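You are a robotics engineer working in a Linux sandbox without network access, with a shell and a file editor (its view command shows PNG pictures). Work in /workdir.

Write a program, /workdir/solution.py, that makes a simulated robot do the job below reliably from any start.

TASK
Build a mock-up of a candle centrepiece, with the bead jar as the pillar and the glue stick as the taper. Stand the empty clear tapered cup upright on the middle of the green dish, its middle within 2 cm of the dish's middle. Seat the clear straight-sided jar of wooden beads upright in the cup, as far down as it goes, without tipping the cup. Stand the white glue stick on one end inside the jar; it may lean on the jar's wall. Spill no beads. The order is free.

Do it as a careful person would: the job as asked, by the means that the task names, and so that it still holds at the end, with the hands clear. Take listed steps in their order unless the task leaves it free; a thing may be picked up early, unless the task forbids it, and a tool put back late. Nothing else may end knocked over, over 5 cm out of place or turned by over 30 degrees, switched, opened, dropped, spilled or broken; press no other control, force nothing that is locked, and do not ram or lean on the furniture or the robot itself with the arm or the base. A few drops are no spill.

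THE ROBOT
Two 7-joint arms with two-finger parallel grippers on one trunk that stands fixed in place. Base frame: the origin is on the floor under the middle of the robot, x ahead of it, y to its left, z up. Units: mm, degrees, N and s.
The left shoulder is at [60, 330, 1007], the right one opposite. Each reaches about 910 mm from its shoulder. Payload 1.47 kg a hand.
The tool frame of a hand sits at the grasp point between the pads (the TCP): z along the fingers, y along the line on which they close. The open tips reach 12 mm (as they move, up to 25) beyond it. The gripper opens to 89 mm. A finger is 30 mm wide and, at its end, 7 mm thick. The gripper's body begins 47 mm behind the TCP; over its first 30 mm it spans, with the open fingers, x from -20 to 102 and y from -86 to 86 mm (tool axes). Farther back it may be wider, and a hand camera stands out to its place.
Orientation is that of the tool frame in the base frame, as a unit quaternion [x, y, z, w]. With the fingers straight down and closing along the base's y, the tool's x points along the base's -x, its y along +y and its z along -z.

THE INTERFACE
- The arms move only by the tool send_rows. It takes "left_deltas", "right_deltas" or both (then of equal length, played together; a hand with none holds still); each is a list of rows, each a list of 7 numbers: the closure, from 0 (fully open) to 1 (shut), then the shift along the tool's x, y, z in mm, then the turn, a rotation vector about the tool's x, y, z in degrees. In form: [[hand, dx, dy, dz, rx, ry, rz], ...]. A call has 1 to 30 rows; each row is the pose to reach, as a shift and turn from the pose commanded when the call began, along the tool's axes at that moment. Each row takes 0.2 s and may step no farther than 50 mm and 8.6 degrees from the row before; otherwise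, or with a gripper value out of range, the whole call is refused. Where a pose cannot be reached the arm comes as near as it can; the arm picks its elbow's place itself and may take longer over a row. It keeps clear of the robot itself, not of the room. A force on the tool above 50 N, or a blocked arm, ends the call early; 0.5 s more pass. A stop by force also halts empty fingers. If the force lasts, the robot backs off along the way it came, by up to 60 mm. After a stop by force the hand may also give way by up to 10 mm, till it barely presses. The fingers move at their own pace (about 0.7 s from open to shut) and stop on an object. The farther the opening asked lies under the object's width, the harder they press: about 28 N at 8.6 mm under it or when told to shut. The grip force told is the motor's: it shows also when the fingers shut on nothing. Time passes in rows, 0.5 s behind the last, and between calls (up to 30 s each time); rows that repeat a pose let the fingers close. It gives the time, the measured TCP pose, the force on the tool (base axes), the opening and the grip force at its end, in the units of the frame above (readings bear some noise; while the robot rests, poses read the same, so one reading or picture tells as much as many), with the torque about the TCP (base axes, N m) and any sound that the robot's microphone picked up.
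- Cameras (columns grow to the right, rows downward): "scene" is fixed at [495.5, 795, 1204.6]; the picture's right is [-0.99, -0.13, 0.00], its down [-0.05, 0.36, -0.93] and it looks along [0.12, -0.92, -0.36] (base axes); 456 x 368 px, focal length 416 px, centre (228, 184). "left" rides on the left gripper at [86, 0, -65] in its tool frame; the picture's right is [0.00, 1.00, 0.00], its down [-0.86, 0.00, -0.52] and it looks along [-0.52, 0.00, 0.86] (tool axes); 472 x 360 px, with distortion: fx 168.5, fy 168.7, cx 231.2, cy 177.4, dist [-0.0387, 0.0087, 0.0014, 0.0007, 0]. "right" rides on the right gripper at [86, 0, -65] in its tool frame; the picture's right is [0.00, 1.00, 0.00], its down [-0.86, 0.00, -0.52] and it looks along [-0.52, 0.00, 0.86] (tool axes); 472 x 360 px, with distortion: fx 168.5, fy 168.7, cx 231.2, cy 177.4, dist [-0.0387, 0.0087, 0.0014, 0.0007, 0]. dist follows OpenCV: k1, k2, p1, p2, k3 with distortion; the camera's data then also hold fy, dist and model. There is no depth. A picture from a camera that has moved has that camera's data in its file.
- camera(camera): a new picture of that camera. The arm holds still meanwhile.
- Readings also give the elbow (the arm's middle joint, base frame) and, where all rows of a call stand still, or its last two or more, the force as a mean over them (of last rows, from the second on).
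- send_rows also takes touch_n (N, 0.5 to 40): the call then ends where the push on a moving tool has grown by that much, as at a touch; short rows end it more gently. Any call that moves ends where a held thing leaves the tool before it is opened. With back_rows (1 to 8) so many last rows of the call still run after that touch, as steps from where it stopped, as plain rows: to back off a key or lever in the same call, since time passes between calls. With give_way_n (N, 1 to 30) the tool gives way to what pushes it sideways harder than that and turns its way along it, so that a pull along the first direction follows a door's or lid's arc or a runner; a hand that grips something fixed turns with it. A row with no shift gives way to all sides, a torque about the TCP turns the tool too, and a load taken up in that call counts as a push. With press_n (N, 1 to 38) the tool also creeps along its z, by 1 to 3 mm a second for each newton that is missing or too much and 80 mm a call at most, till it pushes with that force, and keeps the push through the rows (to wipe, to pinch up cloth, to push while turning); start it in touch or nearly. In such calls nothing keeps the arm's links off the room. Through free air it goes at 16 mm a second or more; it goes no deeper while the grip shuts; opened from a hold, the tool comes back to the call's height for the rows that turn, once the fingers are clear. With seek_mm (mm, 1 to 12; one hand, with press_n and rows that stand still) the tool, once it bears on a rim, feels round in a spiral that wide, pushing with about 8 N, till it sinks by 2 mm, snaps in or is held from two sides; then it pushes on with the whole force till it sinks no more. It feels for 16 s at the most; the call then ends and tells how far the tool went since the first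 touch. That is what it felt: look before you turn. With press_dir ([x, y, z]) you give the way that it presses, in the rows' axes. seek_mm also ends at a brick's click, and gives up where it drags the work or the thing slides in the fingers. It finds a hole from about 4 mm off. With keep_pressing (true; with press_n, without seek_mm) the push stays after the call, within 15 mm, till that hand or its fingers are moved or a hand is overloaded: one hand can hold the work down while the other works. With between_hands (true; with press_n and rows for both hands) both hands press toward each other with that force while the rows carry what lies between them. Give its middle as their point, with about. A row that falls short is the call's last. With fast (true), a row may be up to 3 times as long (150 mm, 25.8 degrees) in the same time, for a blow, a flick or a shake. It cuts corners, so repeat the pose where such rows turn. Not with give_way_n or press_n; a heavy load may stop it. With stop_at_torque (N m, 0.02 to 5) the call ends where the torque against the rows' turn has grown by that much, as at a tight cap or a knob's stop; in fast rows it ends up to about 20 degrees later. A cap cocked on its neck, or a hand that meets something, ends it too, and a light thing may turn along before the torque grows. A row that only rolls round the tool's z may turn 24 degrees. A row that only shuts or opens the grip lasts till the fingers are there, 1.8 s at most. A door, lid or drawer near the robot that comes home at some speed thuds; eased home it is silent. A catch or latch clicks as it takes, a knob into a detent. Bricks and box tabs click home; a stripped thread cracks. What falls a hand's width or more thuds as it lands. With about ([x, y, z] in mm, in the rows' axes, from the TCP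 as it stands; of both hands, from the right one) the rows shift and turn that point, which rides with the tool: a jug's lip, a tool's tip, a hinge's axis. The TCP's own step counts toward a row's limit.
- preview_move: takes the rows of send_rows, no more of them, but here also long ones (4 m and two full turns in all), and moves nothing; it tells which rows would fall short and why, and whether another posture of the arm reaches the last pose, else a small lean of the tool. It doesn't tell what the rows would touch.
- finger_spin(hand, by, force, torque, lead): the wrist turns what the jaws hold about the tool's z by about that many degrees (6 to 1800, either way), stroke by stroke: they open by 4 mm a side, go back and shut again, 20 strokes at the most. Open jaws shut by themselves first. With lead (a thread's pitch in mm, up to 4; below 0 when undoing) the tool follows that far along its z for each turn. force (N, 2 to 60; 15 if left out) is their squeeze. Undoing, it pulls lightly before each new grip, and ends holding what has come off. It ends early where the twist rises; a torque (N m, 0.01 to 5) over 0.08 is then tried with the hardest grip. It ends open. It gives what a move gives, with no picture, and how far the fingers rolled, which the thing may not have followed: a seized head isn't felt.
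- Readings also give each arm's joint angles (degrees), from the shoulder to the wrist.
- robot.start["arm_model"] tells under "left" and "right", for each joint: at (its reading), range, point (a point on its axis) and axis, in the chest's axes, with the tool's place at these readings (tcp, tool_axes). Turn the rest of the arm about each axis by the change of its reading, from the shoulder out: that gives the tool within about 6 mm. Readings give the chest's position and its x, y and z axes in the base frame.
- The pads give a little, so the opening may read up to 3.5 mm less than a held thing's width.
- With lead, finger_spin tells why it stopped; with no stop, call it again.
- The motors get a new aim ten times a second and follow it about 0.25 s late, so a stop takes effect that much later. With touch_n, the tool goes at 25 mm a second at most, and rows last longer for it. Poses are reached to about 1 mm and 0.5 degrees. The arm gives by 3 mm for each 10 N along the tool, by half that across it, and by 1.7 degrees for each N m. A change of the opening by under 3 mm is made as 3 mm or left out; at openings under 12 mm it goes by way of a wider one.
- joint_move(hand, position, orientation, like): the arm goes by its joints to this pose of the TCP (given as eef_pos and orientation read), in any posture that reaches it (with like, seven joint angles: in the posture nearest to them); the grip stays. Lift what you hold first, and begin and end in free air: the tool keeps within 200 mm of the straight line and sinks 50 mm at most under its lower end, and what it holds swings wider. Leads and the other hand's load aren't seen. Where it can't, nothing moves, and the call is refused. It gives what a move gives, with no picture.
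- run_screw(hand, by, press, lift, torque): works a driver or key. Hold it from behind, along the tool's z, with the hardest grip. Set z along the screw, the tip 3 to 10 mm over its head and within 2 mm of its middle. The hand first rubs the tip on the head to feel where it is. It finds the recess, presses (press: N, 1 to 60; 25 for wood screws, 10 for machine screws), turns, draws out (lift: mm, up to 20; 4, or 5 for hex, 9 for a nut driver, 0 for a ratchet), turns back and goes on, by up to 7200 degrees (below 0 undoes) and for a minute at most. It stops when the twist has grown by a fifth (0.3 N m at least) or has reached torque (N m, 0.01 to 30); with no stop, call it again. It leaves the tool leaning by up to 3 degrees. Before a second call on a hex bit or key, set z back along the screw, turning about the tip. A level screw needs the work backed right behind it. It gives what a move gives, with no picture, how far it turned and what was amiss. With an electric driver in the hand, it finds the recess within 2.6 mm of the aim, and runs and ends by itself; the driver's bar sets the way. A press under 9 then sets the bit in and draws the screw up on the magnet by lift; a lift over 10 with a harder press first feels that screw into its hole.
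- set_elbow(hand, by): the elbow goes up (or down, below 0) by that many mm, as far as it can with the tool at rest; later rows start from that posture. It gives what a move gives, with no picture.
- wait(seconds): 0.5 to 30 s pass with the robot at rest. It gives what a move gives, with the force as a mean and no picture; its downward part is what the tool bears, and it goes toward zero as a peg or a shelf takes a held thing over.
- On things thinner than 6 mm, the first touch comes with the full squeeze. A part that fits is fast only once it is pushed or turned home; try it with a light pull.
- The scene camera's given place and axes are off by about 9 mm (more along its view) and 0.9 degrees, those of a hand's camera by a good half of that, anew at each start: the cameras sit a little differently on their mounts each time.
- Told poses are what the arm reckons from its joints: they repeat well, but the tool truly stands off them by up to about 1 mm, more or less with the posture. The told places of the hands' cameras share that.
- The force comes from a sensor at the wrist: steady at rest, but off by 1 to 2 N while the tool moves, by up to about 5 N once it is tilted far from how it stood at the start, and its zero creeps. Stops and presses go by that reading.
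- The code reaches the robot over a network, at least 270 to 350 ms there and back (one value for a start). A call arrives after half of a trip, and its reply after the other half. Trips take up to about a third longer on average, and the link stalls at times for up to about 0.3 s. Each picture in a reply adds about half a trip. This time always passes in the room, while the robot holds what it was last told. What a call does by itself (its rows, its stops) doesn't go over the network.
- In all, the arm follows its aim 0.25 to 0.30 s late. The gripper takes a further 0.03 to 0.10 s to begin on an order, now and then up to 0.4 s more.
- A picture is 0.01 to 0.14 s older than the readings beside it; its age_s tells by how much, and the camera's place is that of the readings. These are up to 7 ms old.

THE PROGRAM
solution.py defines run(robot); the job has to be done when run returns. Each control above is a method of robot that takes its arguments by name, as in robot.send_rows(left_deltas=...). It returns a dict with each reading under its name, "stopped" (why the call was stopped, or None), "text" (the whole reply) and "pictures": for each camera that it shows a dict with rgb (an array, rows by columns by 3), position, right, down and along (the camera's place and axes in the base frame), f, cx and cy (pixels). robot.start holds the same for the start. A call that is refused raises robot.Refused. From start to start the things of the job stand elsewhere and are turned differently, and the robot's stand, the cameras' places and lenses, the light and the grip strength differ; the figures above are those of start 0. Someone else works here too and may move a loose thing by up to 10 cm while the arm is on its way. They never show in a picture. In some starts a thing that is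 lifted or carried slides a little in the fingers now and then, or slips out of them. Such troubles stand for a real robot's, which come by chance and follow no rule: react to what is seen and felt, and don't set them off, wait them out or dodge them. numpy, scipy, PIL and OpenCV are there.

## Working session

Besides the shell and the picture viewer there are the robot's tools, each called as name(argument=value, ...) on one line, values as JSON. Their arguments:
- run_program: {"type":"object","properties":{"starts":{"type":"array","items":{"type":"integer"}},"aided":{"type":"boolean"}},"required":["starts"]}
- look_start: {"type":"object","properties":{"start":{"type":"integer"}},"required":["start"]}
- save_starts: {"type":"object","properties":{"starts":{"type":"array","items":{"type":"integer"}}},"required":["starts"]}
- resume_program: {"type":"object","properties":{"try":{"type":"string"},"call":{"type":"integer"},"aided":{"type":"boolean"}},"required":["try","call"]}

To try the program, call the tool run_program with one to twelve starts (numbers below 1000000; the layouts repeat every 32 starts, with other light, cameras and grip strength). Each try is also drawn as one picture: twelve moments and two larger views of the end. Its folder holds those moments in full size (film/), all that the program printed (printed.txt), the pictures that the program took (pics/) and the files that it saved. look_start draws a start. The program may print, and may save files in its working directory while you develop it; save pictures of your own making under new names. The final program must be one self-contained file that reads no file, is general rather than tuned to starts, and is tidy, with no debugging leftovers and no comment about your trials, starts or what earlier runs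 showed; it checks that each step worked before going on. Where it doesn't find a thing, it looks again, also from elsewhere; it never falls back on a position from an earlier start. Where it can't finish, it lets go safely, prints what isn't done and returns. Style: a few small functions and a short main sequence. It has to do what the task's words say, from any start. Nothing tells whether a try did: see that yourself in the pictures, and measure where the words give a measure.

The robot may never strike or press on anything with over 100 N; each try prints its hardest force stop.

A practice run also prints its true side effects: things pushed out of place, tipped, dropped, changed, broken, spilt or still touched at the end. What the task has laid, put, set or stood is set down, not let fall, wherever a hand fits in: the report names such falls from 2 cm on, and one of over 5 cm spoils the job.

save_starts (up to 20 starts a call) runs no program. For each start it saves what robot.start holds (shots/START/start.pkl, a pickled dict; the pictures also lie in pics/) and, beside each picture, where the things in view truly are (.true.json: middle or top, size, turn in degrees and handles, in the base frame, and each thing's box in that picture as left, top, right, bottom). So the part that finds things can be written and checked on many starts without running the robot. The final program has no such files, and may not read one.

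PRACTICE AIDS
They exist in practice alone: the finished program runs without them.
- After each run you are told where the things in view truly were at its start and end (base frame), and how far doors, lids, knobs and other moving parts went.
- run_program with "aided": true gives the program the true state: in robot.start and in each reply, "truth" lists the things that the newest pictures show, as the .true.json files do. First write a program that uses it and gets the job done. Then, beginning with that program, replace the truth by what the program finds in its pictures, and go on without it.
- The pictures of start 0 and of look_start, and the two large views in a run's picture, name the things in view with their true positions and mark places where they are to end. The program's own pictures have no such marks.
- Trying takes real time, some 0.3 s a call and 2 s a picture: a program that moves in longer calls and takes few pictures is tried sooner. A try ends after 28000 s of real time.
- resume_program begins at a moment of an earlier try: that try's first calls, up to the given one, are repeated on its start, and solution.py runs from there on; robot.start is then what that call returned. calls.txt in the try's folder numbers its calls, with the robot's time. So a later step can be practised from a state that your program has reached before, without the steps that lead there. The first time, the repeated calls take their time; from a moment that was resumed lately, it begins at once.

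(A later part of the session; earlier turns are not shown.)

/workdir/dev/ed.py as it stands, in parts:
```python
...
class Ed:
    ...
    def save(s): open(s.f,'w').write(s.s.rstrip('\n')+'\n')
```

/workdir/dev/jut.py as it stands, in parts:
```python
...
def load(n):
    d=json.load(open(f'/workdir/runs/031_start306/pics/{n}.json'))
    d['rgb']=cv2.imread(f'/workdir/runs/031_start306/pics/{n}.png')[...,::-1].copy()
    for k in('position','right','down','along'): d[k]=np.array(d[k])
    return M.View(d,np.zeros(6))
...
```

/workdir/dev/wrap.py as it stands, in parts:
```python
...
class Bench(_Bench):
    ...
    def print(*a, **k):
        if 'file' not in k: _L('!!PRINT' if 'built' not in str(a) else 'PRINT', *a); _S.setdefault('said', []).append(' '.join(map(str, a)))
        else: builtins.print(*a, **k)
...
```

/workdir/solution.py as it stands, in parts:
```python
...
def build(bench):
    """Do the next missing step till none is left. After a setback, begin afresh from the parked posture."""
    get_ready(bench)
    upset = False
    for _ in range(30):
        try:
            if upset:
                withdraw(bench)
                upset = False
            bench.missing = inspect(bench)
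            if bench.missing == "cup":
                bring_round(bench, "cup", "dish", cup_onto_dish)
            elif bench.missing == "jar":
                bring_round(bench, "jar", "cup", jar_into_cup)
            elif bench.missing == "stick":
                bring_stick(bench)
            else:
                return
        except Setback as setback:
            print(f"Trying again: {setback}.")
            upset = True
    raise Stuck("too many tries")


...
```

View /tmp/e37.png

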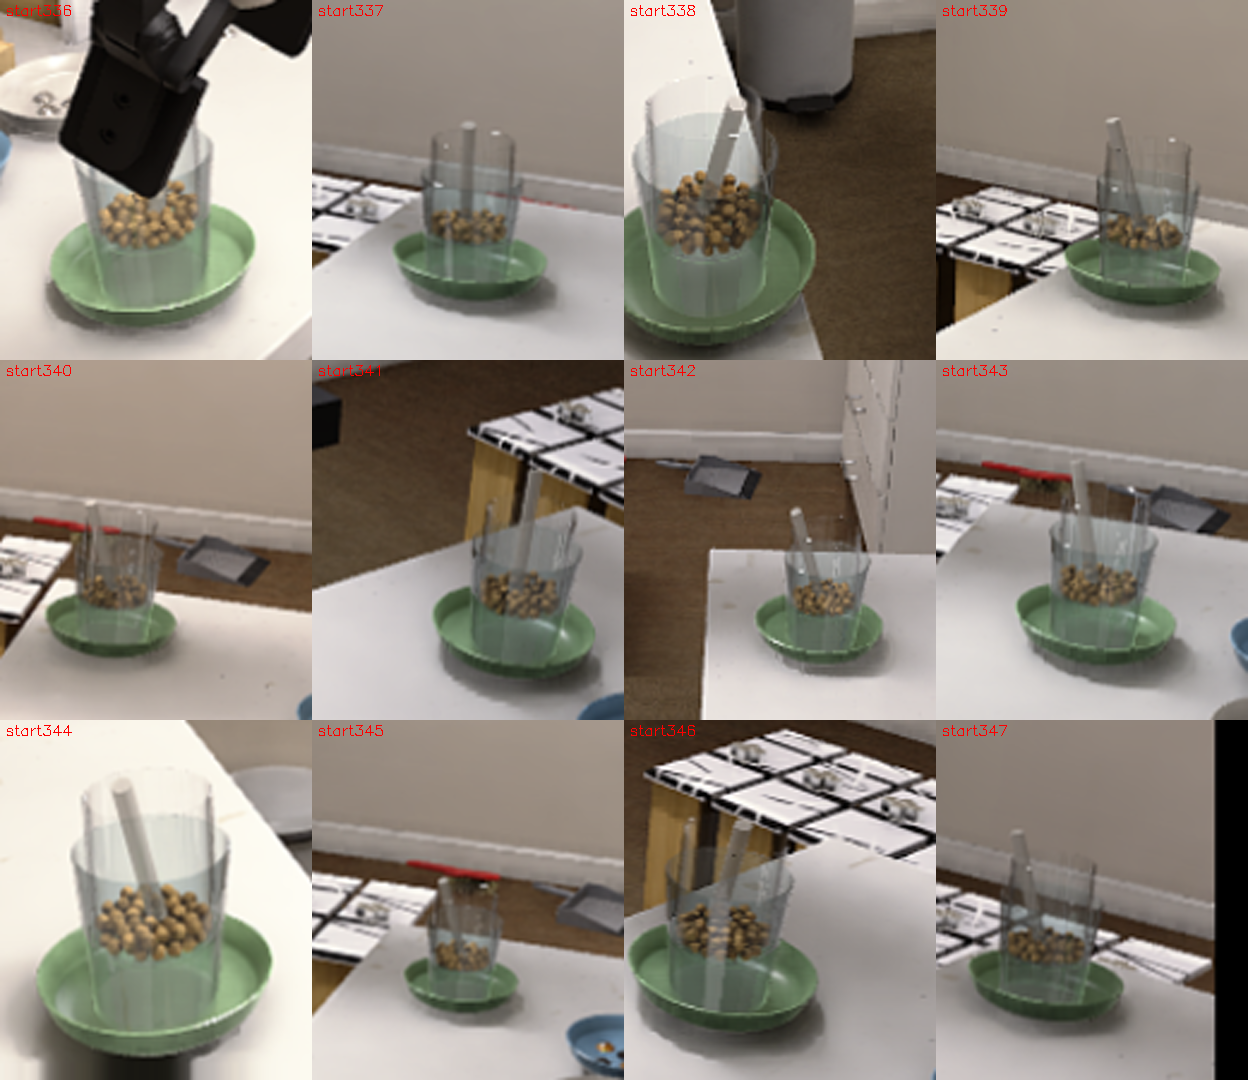

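View /tmp/e38.png

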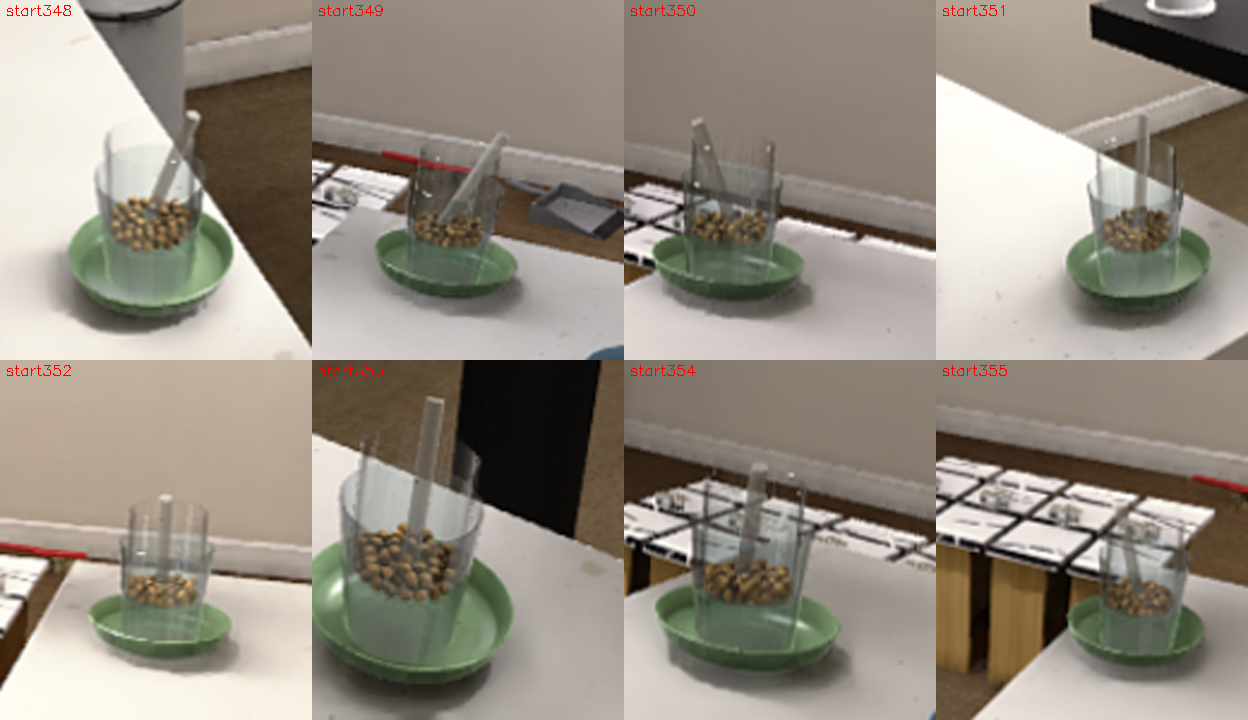

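```bash
cd /workdir && for d in runs/036_start* runs/037_start* runs/038_start*; do echo "$d: $(grep -h 'Trying\|Stopping' $d/printed.txt | sed 's/Trying again: //' | tr '\n' '|')"; done; echo; ls runs/038_start352; sed -n 320,480p solution.py
```

```text
runs/036_start324: 
runs/036_start325: 
runs/036_start326: the stick slipped out of the fingers.|
runs/036_start327: the fingers did not shut on the stick.|
runs/036_start328: 
runs/036_start329: the stick has shifted lengthwise.|
runs/036_start330: the fingers did not shut on the stick.|
runs/036_start331: 
runs/036_start332: the fingers did not shut on the stick.|
runs/036_start333: the cup is no longer there.|the stick slipped out of the fingers.|
runs/036_start334: the jar slipped out of the fingers.|
runs/036_start335: 
runs/037_start336: the jar slipped out of the fingers.|
runs/037_start337: 
runs/037_start338: 
runs/037_start339: the jar slipped out of the fingers.|
runs/037_start340: 
runs/037_start341: 
runs/037_start342: 
runs/037_start343: the stick has shifted lengthwise.|
runs/037_start344: the fingers did not shut on the stick.|
runs/037_start345: the fingers did not shut on the stick.|
runs/037_start346: 
runs/037_start347: 
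runs/038_start348: 
runs/038_start349: the fingers did not come down on the table.|
runs/038_start350: the jar slipped out of the fingers.|the stick slipped out of the fingers.|
runs/038_start351: the cup is no longer there.|
runs/038_start352: the stick slipped out of the fingers.|the stick slipped out of the fingers.|the stick slipped out of the fingers.|the stick slipped out of the fingers.|
runs/038_start353: the stick slipped out of the fingers.|
runs/038_start354: the stick slipped out of the fingers.|the stick slipped out of the fingers.|
runs/038_start355: 

calls.txt
film
film.png
pics
printed.txt
solution.py
    middle = hand.place[:2] + rim_ahead(view, hand, 0) * heading(hand.yaw())
    return bead_pattern(view, middle, TABLE, hand.yaw(), 24)


def jar_in_hand(view, hand, beads):
    """How far the held jar's foot is ahead of the TCP, how far it has sunk, and how it leans outward."""
    def match(sunk):
        foot = hand.place[2] - sunk - ROUND["jar"].grasp_height
        seen = bead_pattern(view, hand.place[:2], foot, hand.yaw(), len(beads) // 2 + 12)
        return cv2.matchTemplate(seen, beads, cv2.TM_CCOEFF_NORMED)[:, 9:-9].max(1)

    sunk = max(range(-2, 21, 2), key=lambda sunk: match(sunk).max())
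    if match(sunk).max() < 0.4:
        return rim_ahead(view, hand, 0), 0, 0
    ahead = match(sunk).argmax() - 12
    return ahead, sunk, np.degrees(np.arctan2(ahead + 1 - rim_ahead(view, hand, sunk), ROUND["jar"].height - 18))


def stick_droop(view, hand, about=0):
    """How far the held stick has swung toward the tool's z, from where its free end hides the dish."""
    angles = about + np.arange(36.0)
    ends = Rotation.from_euler("y", angles[:, None], degrees=True).apply([9 - STICK_LENGTH, 0, -STICK_WIDTH / 2])
    points = (STICK_GRIP + ends)[:, None] + np.linspace((0, -4, 0), (0, 4, 0), 9)
    colours = view.colours(hand.place + points @ hand.attitude.as_matrix().T)
    plain = np.clip((0.14 - np.ptp(colours, axis=2)) / 0.05, -1, 1)
    no_finger = colours.max(2) > np.where(plain > 0, -0.6, -1.2)
    white = (plain * no_finger).sum(1) / np.maximum(no_finger.sum(1), 3)
    return angles[np.cumsum(white[::-1])[::-1].argmax()]


def stick_in_jar(view, jar):
    """Whether a colourless patch as wide as the stick shows among the beads."""
    grid = square(jar, 40, 1.0)
    top = view.top(grid, IN_CUP + 20)
    plain = (np.ptp(top, axis=2) < 0.3) & (top.mean(2) > -1.3)
    return ring_mean(plain & (np.linalg.norm(grid - jar, axis=2) < 28), 0, 5).max() > 0.7


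def finger_edges(hand):
    """Points on the outlines of the open fingers, and beside each a point within the finger."""
    outline = [((16.1, 2.9, 9.3), (16.1, 6.7, 9.3), 5), ((11.7, 0.4, 10.2), (-12.2, 0.4, 10.2), 10),
               ((-14.2, 0.4, 8.2), (-14.4, 0.4, -16), 10), ((16.1, 7.2, 8.3), (16.3, 7.2, -0.7), 8)]
    for side in (1, -1):
        for first, last, count in outline:
            points = np.vstack([np.linspace(first, last, count), (5, 2, 0)])
            yield hand.place + hand.attitude.apply((points + (0, OPEN / 2, 0)) * (1, side, 1))


def fit_mount(view, hand):
    """How the camera truly sits on the hand, from where it sees the open fingers."""
    points, outward = [], []
    for edge in finger_edges(hand):
        uv = view.pixels(edge)
        normal = (uv[-2] - uv[0])[::-1] * (1, -1)
        normal *= np.sign(normal @ (uv[0] - uv[-1])) / np.linalg.norm(normal)
        points += list(edge[:-1])
        outward += [normal] * (len(edge) - 1)
    points, outward = np.array(points), np.array(outward)

    def rise(image, uv, across):
        outside, inside = (map_coordinates(image, (uv + s * across * outward).T[::-1], order=1).T for s in (1, -1))
        return outside - inside

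    grey = view.rgb.mean(2)
    shifts = np.mgrid[-16:17, -16:17, -26:27:2].reshape(3, -1).T
    uv = view.pixels(points - (shifts @ view.axes.T)[:, None])
    match = np.minimum(rise(blur(np.log(grey + 10), 1), uv, 1.5), 0.6).mean(1)
    if match.max() < 0.4:
        return None
    mount = np.r_[shifts[match.argmax()], 0.0, 0.0, 0.0]
    offsets = np.arange(-2.5, 2.6, 0.1)
    for _ in range(3):
        uv = view.remount(mount).pixels(points)
        steep = rise(grey, uv + offsets[:, None, None] * outward, 0.7)
        weight = np.maximum(steep - 0.7 * steep.max(0), 1e-9)
        seen = uv + (offsets @ weight / weight.sum(0))[:, None] * outward
        mount = least_squares(
            lambda m: np.r_[((view.remount(m).pixels(points) - seen) * outward).sum(1), 1.5 * m[3:]],
            mount, loss="soft_l1", f_scale=0.5).x
    return mount


# ---------------------------------------------------------------- moving

class Hand:
    """One arm. The tool leans outward by tilt in the upright plane through the shoulder,
    is swung aside from that plane, and is rolled about its own axis; at roll 0 the camera is on top."""

    def __init__(self, robot, side):
        self.robot, self.side = robot, side
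        self.sign = 1 if side == "left" else -1
        self.mount = np.zeros(6)
        self.asked, self.holding, self.taken, self.lost = OPEN, None, None, None
        self.read(robot.start)
        self.place, self.attitude = self.measured
        model = robot.start["arm_model"][side]
        wrist = model["at"][6] * np.sign(np.dot(model["axis"][6], model["tool_axes"][2]))
        self.tilt, self.roll, self.swing = 0.0, wrist, 0.0
        self.take_measured()

    def read(self, reply):
        self.opening = reply[self.side + "_opening"]
        self.measured = np.array(reply[self.side + "_eef_pos"]), Rotation.from_quat(reply[self.side + "_orientation"])

    def take_measured(self):
        self.place, self.attitude = self.measured
        x, y, z = self.attitude.apply(UP)
        self.tilt = np.degrees(np.arctan2(np.hypot(x, y), -z))
        self.swing = wrap(np.degrees(np.arctan2(y, x)) - self.bearing(self.place)) if self.tilt > 30 else 0
        off = self.aimed(self.place, self.tilt, self.roll, self.swing).inv() * self.attitude
        self.roll += off.as_rotvec(degrees=True)[2]

    def bearing(self, xy):
        offset = xy[:2] - SHOULDER[self.side]
        return np.degrees(np.arctan2(offset[1], offset[0]))

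    def outward(self, xy):
        return heading(self.bearing(xy))

    def stretch(self, *places):
        return max(apart(place, SHOULDER[self.side]) for place in places)

    def within_reach(self, xy, z, tilt):
        """The place at height z over xy, drawn in as far as the arm's length asks."""
        sin, cos = np.sin(np.radians(tilt)), np.cos(np.radians(tilt))
        wrist_back, wrist_up = WRIST[0] * cos + WRIST[1] * sin, WRIST[1] * cos - WRIST[0] * sin
        reach = wrist_back + np.sqrt(ARM ** 2 - (z + wrist_up - SHOULDER_HEIGHT) ** 2)
        return at(xy[:2] - self.outward(xy) * max(self.stretch(xy) - reach, 0), z)

    def swing_at(self, xy):
        """A loaded arm shakes when it is folded in one upright plane, so the jar is brought in from aside."""
        return -25 * self.sign * np.clip((740 - self.stretch(xy)) / 100, 0, 1)

    def yaw(self):
        return self.bearing(self.place) + self.swing

    def aimed(self, place, tilt, roll, swing=0):
        return Rotation.from_euler("ZYZ", [self.bearing(place) + swing, 180 - tilt, 180 + roll], degrees=True)

    def send(self, rows, **options):
        deltas = [[1 - self.asked / OPEN, *map(float, row)] for row in rows]
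        reply = self.robot.send_rows(**{self.side + "_deltas": deltas}, **options)
        self.read(reply)
        if self.holding and ("left the tool" in (reply["stopped"] or "") or self.opening < self.asked + 2.5):
            self.lost, self.holding = self.holding, None
            self.take_measured()
            raise Setback(f"the {self.lost} slipped out of the fingers")
        return reply["stopped"]

    def glide(self, end, touch):
        """One straight run to end (place, tilt, roll, swing). Return why it fell short, if it did."""
        begin = np.r_[self.place, self.tilt, self.roll, self.swing]
        length = np.linalg.norm(end[:3] - begin[:3])
        turn = np.abs(end[3:] - begin[3:]).sum() + abs(self.bearing(end) - self.bearing(begin))
        count = int(max(length / (18 if self.holding else 28), turn / 4.5)) + 1
        eased = (1 - np.cos(np.linspace(0, np.pi, count + 1)[1:])) / 2
        path = begin + eased[:, None] * (end - begin)
        for part in np.array_split(path, (count + 29) // 30):
            poses = [(p[:3], self.aimed(p[:3], *p[3:])) for p in part]
            back = self.attitude.inv()
            rows = [np.r_[back.apply(p - self.place), (back * a).as_rotvec(degrees=True)] for p, a in poses]
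```

View /workdir/runs/037_start336/film.png

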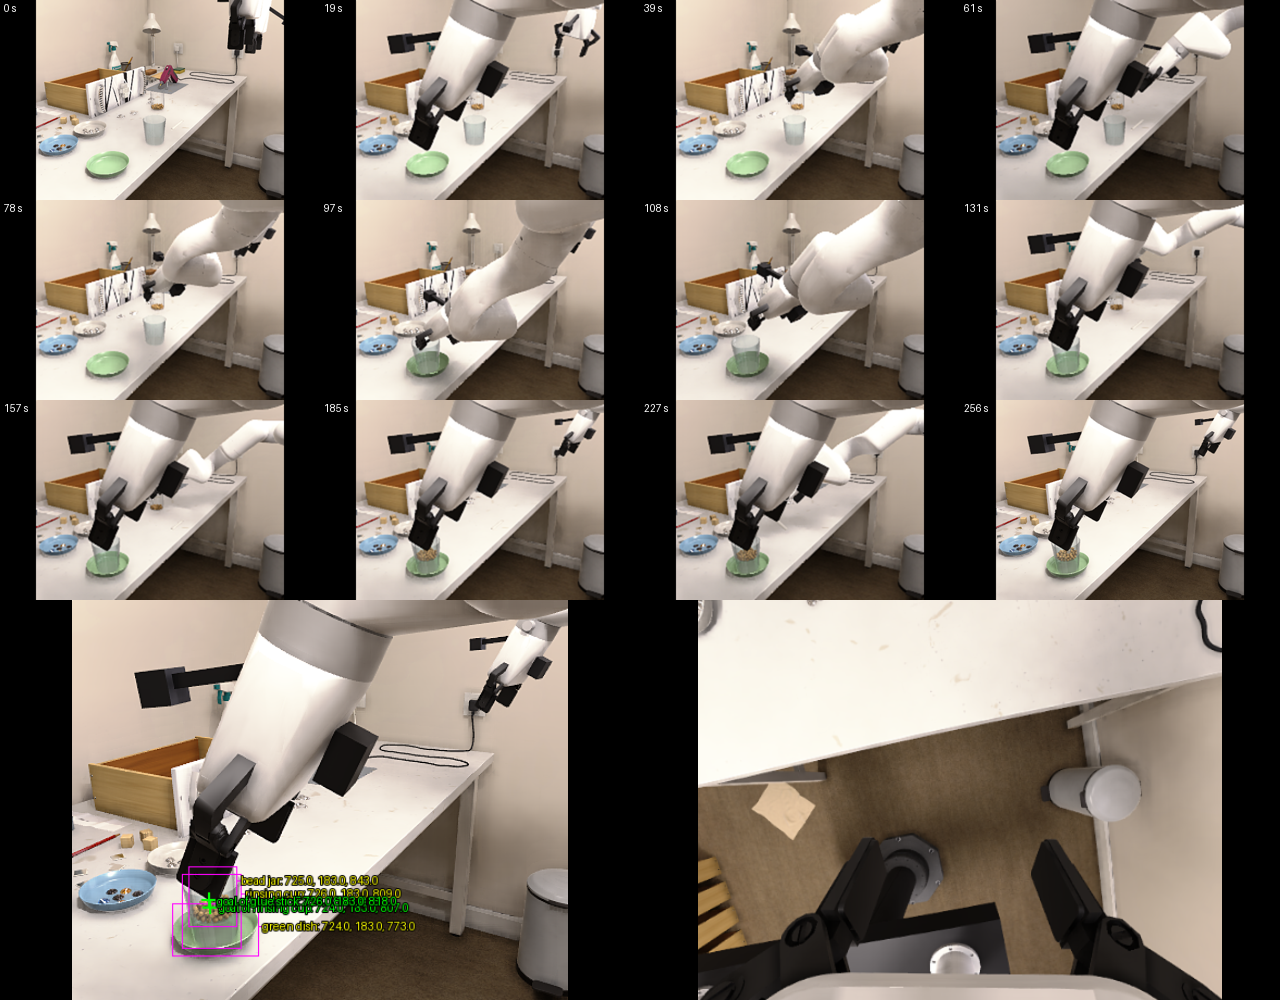

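```bash
cd /workdir && tail -4 runs/037_start336/calls.txt | cut -c1-260; echo; grep -n -i -B3 'left the tool\|slip' runs/038_start352/calls.txt | cut -c1-260 | head -60; echo; sed -n 95,150p runs/038_start352/calls.txt | cut -c1-200
```

```text
109 248.0 s send_rows
110 248.4 s camera
111 254.3 s send_rows
112 255.5 s joint_move


95 214.7 s send_rows
96 215.1 s camera
97 217.9 s send_rows
98 219.3 s send_rows
99 219.6 s camera
100 220.1 s camera
101 227.9 s send_rows
102 229.4 s send_rows
103 236.4 s send_rows
104 236.8 s camera
105 237.2 s camera
106 237.8 s camera
107 241.0 s send_rows
108 242.1 s send_rows
109 243.6 s send_rows
110 245.2 s send_rows
111 248.1 s send_rows
112 249.4 s send_rows
113 251.0 s send_rows
114 252.7 s send_rows
115 258.3 s send_rows
116 259.7 s joint_move
117 265.4 s send_rows
118 265.7 s camera
119 269.0 s send_rows
120 269.3 s camera
121 269.9 s camera
122 270.4 s camera
123 273.1 s send_rows
124 274.7 s send_rows
125 275.0 s camera
126 275.6 s camera
127 276.0 s camera
128 283.4 s send_rows
129 285.3 s send_rows
130 292.4 s send_rows
131 292.7 s camera
132 293.2 s camera
133 293.7 s camera
134 294.2 s camera
135 297.4 s send_rows
136 298.7 s send_rows
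137 300.1 s send_rows
138 301.8 s send_rows
139 305.9 s send_rows
140 307.1 s send_rows
141 308.6 s send_rows
142 310.2 s send_rows
143 314.9 s send_rows
144 316.2 s joint_move
145 321.9 s send_rows
146 322.2 s camera
147 324.7 s send_rows
148 325.0 s camera
149 327.8 s send_rows
150 328.1 s camera
```

```bash
cd /workdir && ls runs/038_start352/pics | grep png | tr '\n' ' '; echo; ls dev; sed -n 480,630p solution.py
```

```text
000_left.png 000_right.png 000_scene.png 014_left.png 016_left.png 019_left.png 026_right.png 027_right.png 028_right.png 029_right.png 031_right.png 034_right.png 035_right.png 038_right.png 044_left.png 046_left.png 053_left.png 054_left.png 064_left.png 065_left.png 068_left.png 073_right.png 074_right.png 076_right.png 077_right.png 081_right.png 087_right.png 098_right.png 101_right.png 106_right.png 121_right.png 123_right.png 126_right.png 127_right.png 132_right.png 133_right.png 134_right.png 148_right.png 150_right.png 151_right.png 152_right.png 156_right.png 157_right.png 158_right.png 163_right.png 164_right.png 165_right.png 166_right.png 179_right.png 181_right.png 184_right.png 190_right.png 203_right.png 205_right.png 208_right.png 209_right.png 210_right.png 216_right.png 226_right.png 234_right.png 
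build.sh
bundle.py
drp.py
ed.py
edge.py
ends.py
ev.sh
evf.py
fin.sh
inh.py
inj.py
jut.py
m.png
m2.png
main.py
main_008.py
main_009.py
main_017.py
main_020.py
main_022.py
main_023.py
main_024.py
main_029.py
main_031.py
main_033.py
main_036.py
mlib.py
mont.py
reg.py
scenes0.png
scenes1.png
slips.py
stk.py
summ.py
tint.py
tops.py
v0.py
v1.py
wrap.py
zoom.py
            rows = [np.r_[back.apply(p - self.place), (back * a).as_rotvec(degrees=True)] for p, a in poses]
            if self.send(rows, **({"touch_n": touch} if touch else {})):
                self.take_measured()
                return "stopped"
            (self.place, self.attitude), (self.tilt, self.roll, self.swing) = poses[-1], part[-1, 3:]
            missed = self.measured[0] - self.place
            twist = self.measured[1] * self.attitude.inv()
            if np.linalg.norm(missed) > 5 or np.degrees(twist.magnitude()) > 3:
                self.settle()
                return "off course"
            self.place = self.place + missed / 4
            self.attitude = Rotation.from_rotvec(twist.as_rotvec() / 4) * self.attitude
        return None

    def move(self, place, tilt=None, roll=None, touch=None):
        """Go there, making up for a miss. With touch, stop at that force and tell whether it was felt."""
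        swing = self.swing_at(place) if self.holding == "jar" else self.swing if tilt is None else 0
        end = np.r_[place, self.tilt if tilt is None else tilt, self.roll if roll is None else roll, swing]
        for _ in range(5):
            fault = self.glide(end, touch)
            if fault != "off course":
                break
        if fault and not (touch and fault == "stopped"):
            raise Setback(f"the {self.side} arm did not get there ({fault})")
        return bool(fault)

    def settle(self):
        self.read(self.robot.wait(seconds=0.5))
        self.take_measured()

    def lift_to(self, z):
        if self.place[2] < z - 3:
            self.move(self.within_reach(self.place, z, self.tilt))

    def jaws(self, opening):
        self.asked, self.holding = opening, None
        self.send([np.zeros(6)])

    def grip(self, name, width):
        self.jaws(width - 9)
        if abs(self.opening - width) > 3:
            raise Setback(f"the fingers did not shut on the {name}")
        self.holding = name

    def park(self):
        """Wait high at the side, with the elbow straight above the arm."""
        place = at(SHOULDER[self.side] + 420 * heading(12 * self.sign), TABLE + 300)
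        self.lift_to(CLEAR)
        self.move(place, 25, 0)
        try:
            self.read(self.robot.joint_move(
                hand=self.side, position=place.tolist(), orientation=self.aimed(place, 25, 0).as_quat().tolist(),
                like=[-12, -30, 0, 135, 0, 50, 0]))
            self.take_measured()
        except self.robot.Refused:
            pass

    def look(self):
        """The exposure wavers, so a washed-out picture is taken again and the best one is kept."""
        views = []
        while len(views) < 4 and all(view.washed_out > 0.05 for view in views):
            views.append(View(self.robot.camera(camera=self.side)["pictures"][self.side], self.mount))
        return min(views, key=lambda view: view.washed_out)


# ---------------------------------------------------------------- the job

class Bench:
    """The two hands, where the things were last seen, and where the table is bare."""

    def __init__(self, robot):
        self.hands = [Hand(robot, side) for side in SHOULDER]
        self.active = self.hands[0]
        self.missing = STEPS[0]
        self.seen = {}
        self.grid = square(np.array([700.0, 0.0]), 500, 5.0)
        self.bare = np.zeros(self.grid.shape[:2], bool)

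    def use(self, hand):
        if hand is not self.active:
            self.active.park()
        self.active = hand
        return hand

    def nearest(self, *places):
        return min(self.hands, key=lambda hand: hand.stretch(*places))

    def place(self, name):
        return self.seen[name].place

    def note(self, name, xy):
        self.seen[name] = Sighting(np.array(xy[:2]), 0, 0)

    def front_edge(self):
        return self.grid[(self.bare.sum(1) > 60).argmax(), 0, 0]

    def on_dish(self, name):
        return {name, "dish"} <= self.seen.keys() and apart(self.place(name), self.place("dish")) < 35


def get_ready(bench):
    """Fit each camera's mount, then note the bare table and where the things stand."""
    for hand in bench.hands:
        hand.park()
    for hand in bench.hands:
        bench.use(hand)
        for y in (200, 100, 300):
            hand.move(at((720, y * hand.sign), CLEAR + 30), SLANT, 0)
            hand.settle()
            mount = fit_mount(hand.look(), hand)
            if mount is not None:
                hand.mount = mount
                break
        else:
            raise Stuck(f"the {hand.side} camera does not show its fingers")
        for y in (260, 60):
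            survey(bench, hand, (600, y * hand.sign), ("dish", "cup", "jar", "stick"))


def survey(bench, hand, xy, names):
    """Look over the table from high up and keep the best sighting of each thing."""
    bench.use(hand).lift_to(CLEAR)
    hand.move(at(xy, CLEAR + 30), SLANT, 0)
    view = hand.look()
    bench.bare |= view.shows(bench.grid) & bare_table(view.top(bench.grid, TABLE), 5.0)
    for name in names:
        ahead, reach = (0, REACH_DOWN + 110) if name == "stick" else (70, REACH_FAR)
        sighting = find(view, name, view.place[:2] + ahead * hand.outward(view.place), 210 + ahead)
        if not sighting or bench.nearest(sighting.place).stretch(sighting.place) > reach:
            continue
        if name not in bench.seen or sighting.score > bench.seen[name].score:
            bench.seen[name] = sighting


def look_over(hand, xy, z=CLEAR, short=45):
    """A picture from above a place, with the TCP somewhat short of it."""
    goal = hand.within_reach(xy - short * hand.outward(xy), z, SLANT)
    if apart(hand.place, goal) > 40:
        hand.lift_to(CLEAR)
    hand.move(goal, SLANT, 0)
    return hand.look()


def follow(bench, name, hand):
    """Look again where a thing was last seen, till it shows twice in one place. Return that view, or None.
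    What this hand's camera does not show, the other's may."""
    viewers = sorted(bench.hands, key=lambda viewer: viewer is not hand)
    looks = [(viewer, look) for viewer in viewers for look in (STICK_LOOKS if name == "stick" else ROUND_LOOKS)]
    for _ in range(len(looks) + 4):
        (viewer, look), last = looks[0], bench.place(name)
        if viewer.stretch(last) <= REACH + 30 or viewer is bench.nearest(last):
```

View /workdir/runs/038_start352/film.png

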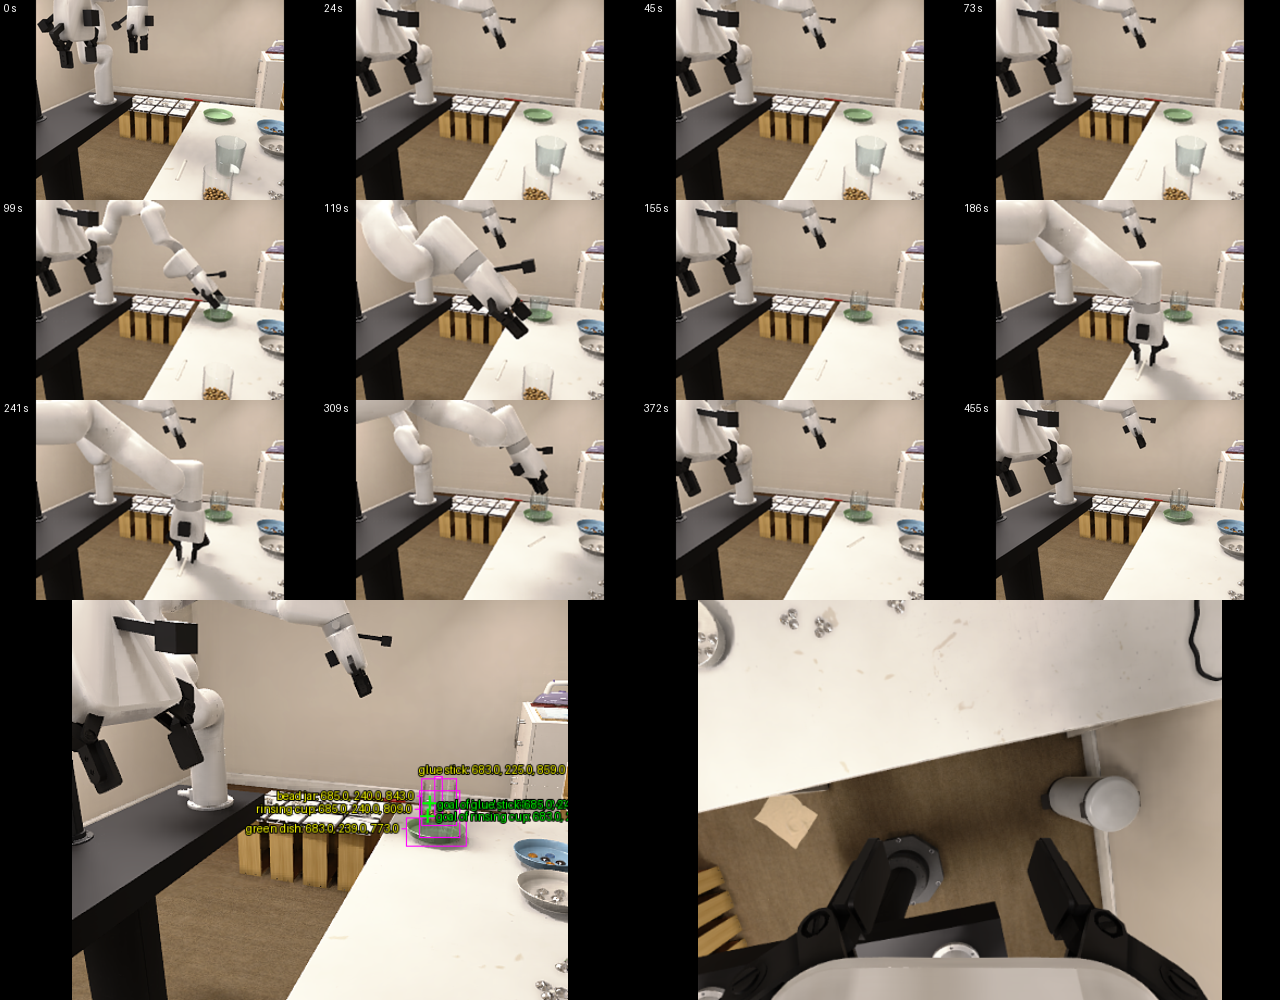

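```bash
cd /workdir && cat > /tmp/pre.py <<'E'
import json, glob, sys, numpy as np, cv2
from PIL import Image
sys.path.insert(0,'/workdir')
import solution as S
d='runs/038_start352/pics/'
tiles=[]
for f in sorted(glob.glob(d+'*_right.json')):
    j=json.load(open(f))
    pos=np.array(j['position']); al=np.array(j['along'])
    if pos[2]<890 and al[2]<-0.8:
        im=np.array(Image.open(f[:-5]+'.png').convert('RGB'))
        print(f,pos.round(1))
        g=im.astype(float)
        crop=g[60:300,130:335]
        lo,hi=np.percentile(crop.mean(2),[45,99.5])
        c=np.clip((crop-lo*0.8)/(hi-lo*0.8),0,1)*255
        c=cv2.resize(c.astype(np.uint8),None,fx=1.5,fy=1.5,interpolation=cv2.INTER_CUBIC)
        cv2.putText(c,f[-14:-11],(3,18),0,0.6,(255,0,0),2)
        tiles.append(c)
while len(tiles)%4: tiles.append(np.zeros_like(tiles[0]))
Image.fromarray(np.vstack([np.hstack(tiles[i:i+4]) for i in range(0,len(tiles),4)])).save('/tmp/pre.png')
E
python3 /tmp/pre.py; sed -n 76,94p runs/038_start352/calls.txt; sed -n 150,197p runs/038_start352/calls.txt | tr '\n' ';'
```

```text
runs/038_start352/pics/106_right.json [626.9 -68.5 870.1]
runs/038_start352/pics/132_right.json [629.3 -51.5 869.2]
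runs/038_start352/pics/133_right.json [629.3 -51.6 869.3]
runs/038_start352/pics/134_right.json [629.3 -51.6 869.3]
runs/038_start352/pics/163_right.json [665.4   2.7 869.7]
runs/038_start352/pics/164_right.json [665.4   2.8 869.9]
runs/038_start352/pics/165_right.json [665.5   2.8 869.9]
runs/038_start352/pics/166_right.json [665.5   2.8 869.9]
runs/038_start352/pics/190_right.json [ 650.  -113.   870.3]
runs/038_start352/pics/216_right.json [ 647.2 -119.5  869.8]
76 161.7 s camera
77 165.8 s send_rows
78 166.1 s camera
79 174.1 s send_rows
80 175.6 s send_rows
81 182.6 s send_rows
82 183.0 s camera
83 186.3 s send_rows
84 187.4 s send_rows
85 188.8 s send_rows
86 190.5 s send_rows
87 192.3 s send_rows
88 193.6 s send_rows
89 195.4 s send_rows
90 197.1 s send_rows
91 203.5 s send_rows
92 205.0 s joint_move
93 210.7 s send_rows
94 211.0 s camera
150 328.1 s camera;151 334.6 s send_rows;152 339.7 s send_rows;153 341.4 s send_rows;154 348.4 s send_rows;155 348.7 s camera;156 352.0 s send_rows;157 353.1 s send_rows;158 354.8 s send_rows;159 356.4 s send_rows;160 357.7 s send_rows;161 359.5 s send_rows;162 361.2 s send_rows;163 366.6 s send_rows;164 371.9 s send_rows;165 373.6 s joint_move;166 379.2 s send_rows;167 379.5 s camera;168 382.5 s send_rows;169 382.8 s camera;170 385.5 s send_rows;171 386.8 s send_rows;172 387.1 s camera;173 387.6 s camera;174 388.1 s camera;175 394.6 s send_rows;176 399.6 s send_rows;177 401.1 s send_rows;178 408.2 s send_rows;179 408.5 s camera;180 411.7 s send_rows;181 412.8 s send_rows;182 414.1 s send_rows;183 415.8 s send_rows;184 421.0 s send_rows;185 426.1 s send_rows;186 428.4 s send_rows;187 431.2 s send_rows;188 431.5 s camera;189 434.0 s send_rows;190 439.2 s send_rows;191 440.7 s send_rows;192 442.5 s send_rows;193 444.1 s send_rows;194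 447.2 s send_rows;195 447.5 s camera;196 453.4 s send_rows;197 454.7 s joint_move;
```

View /tmp/pre.png

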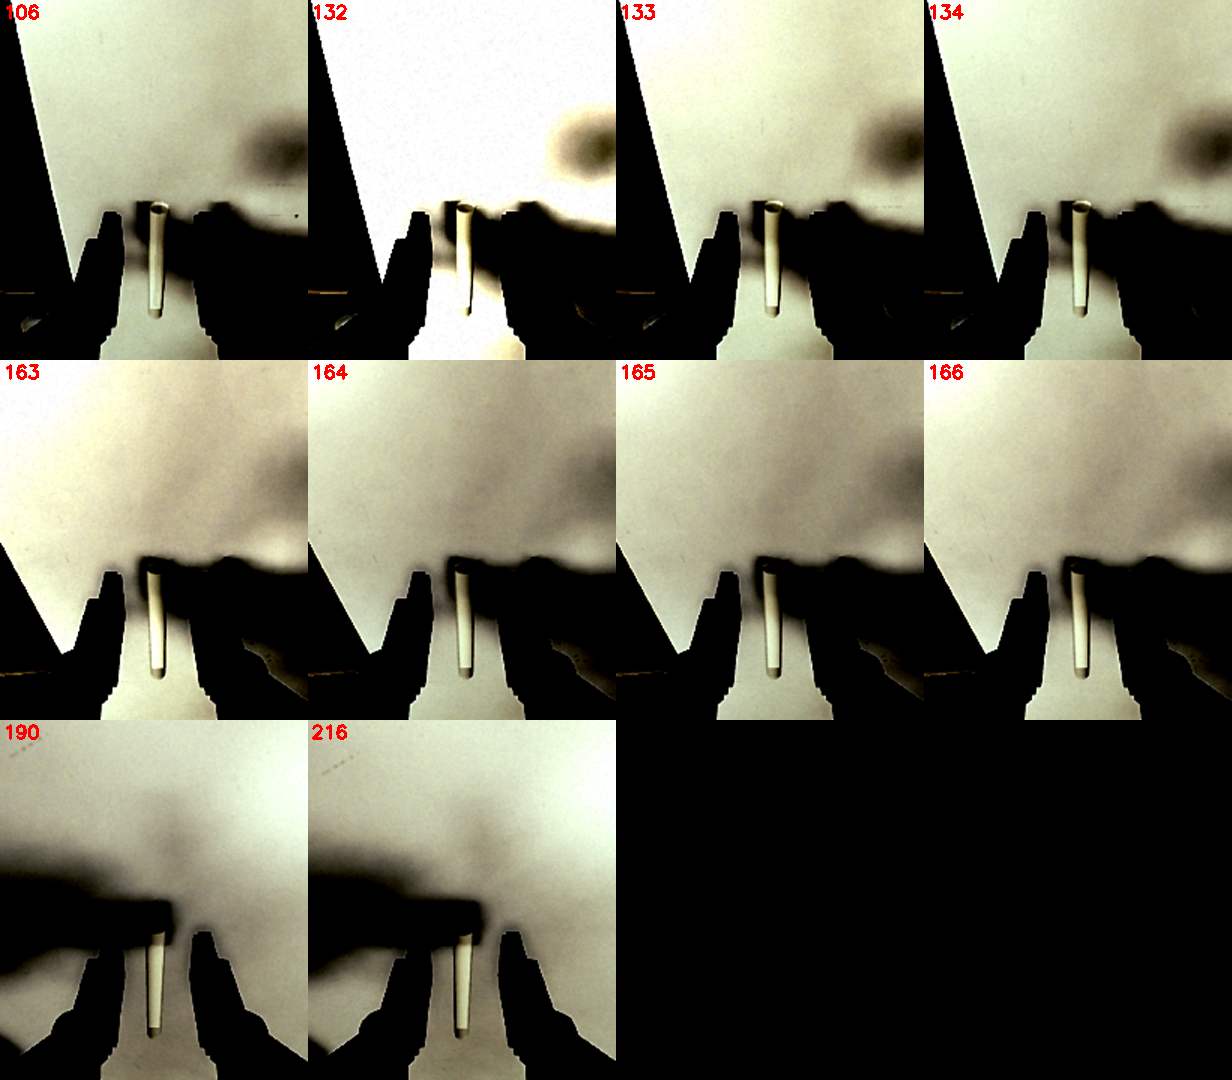

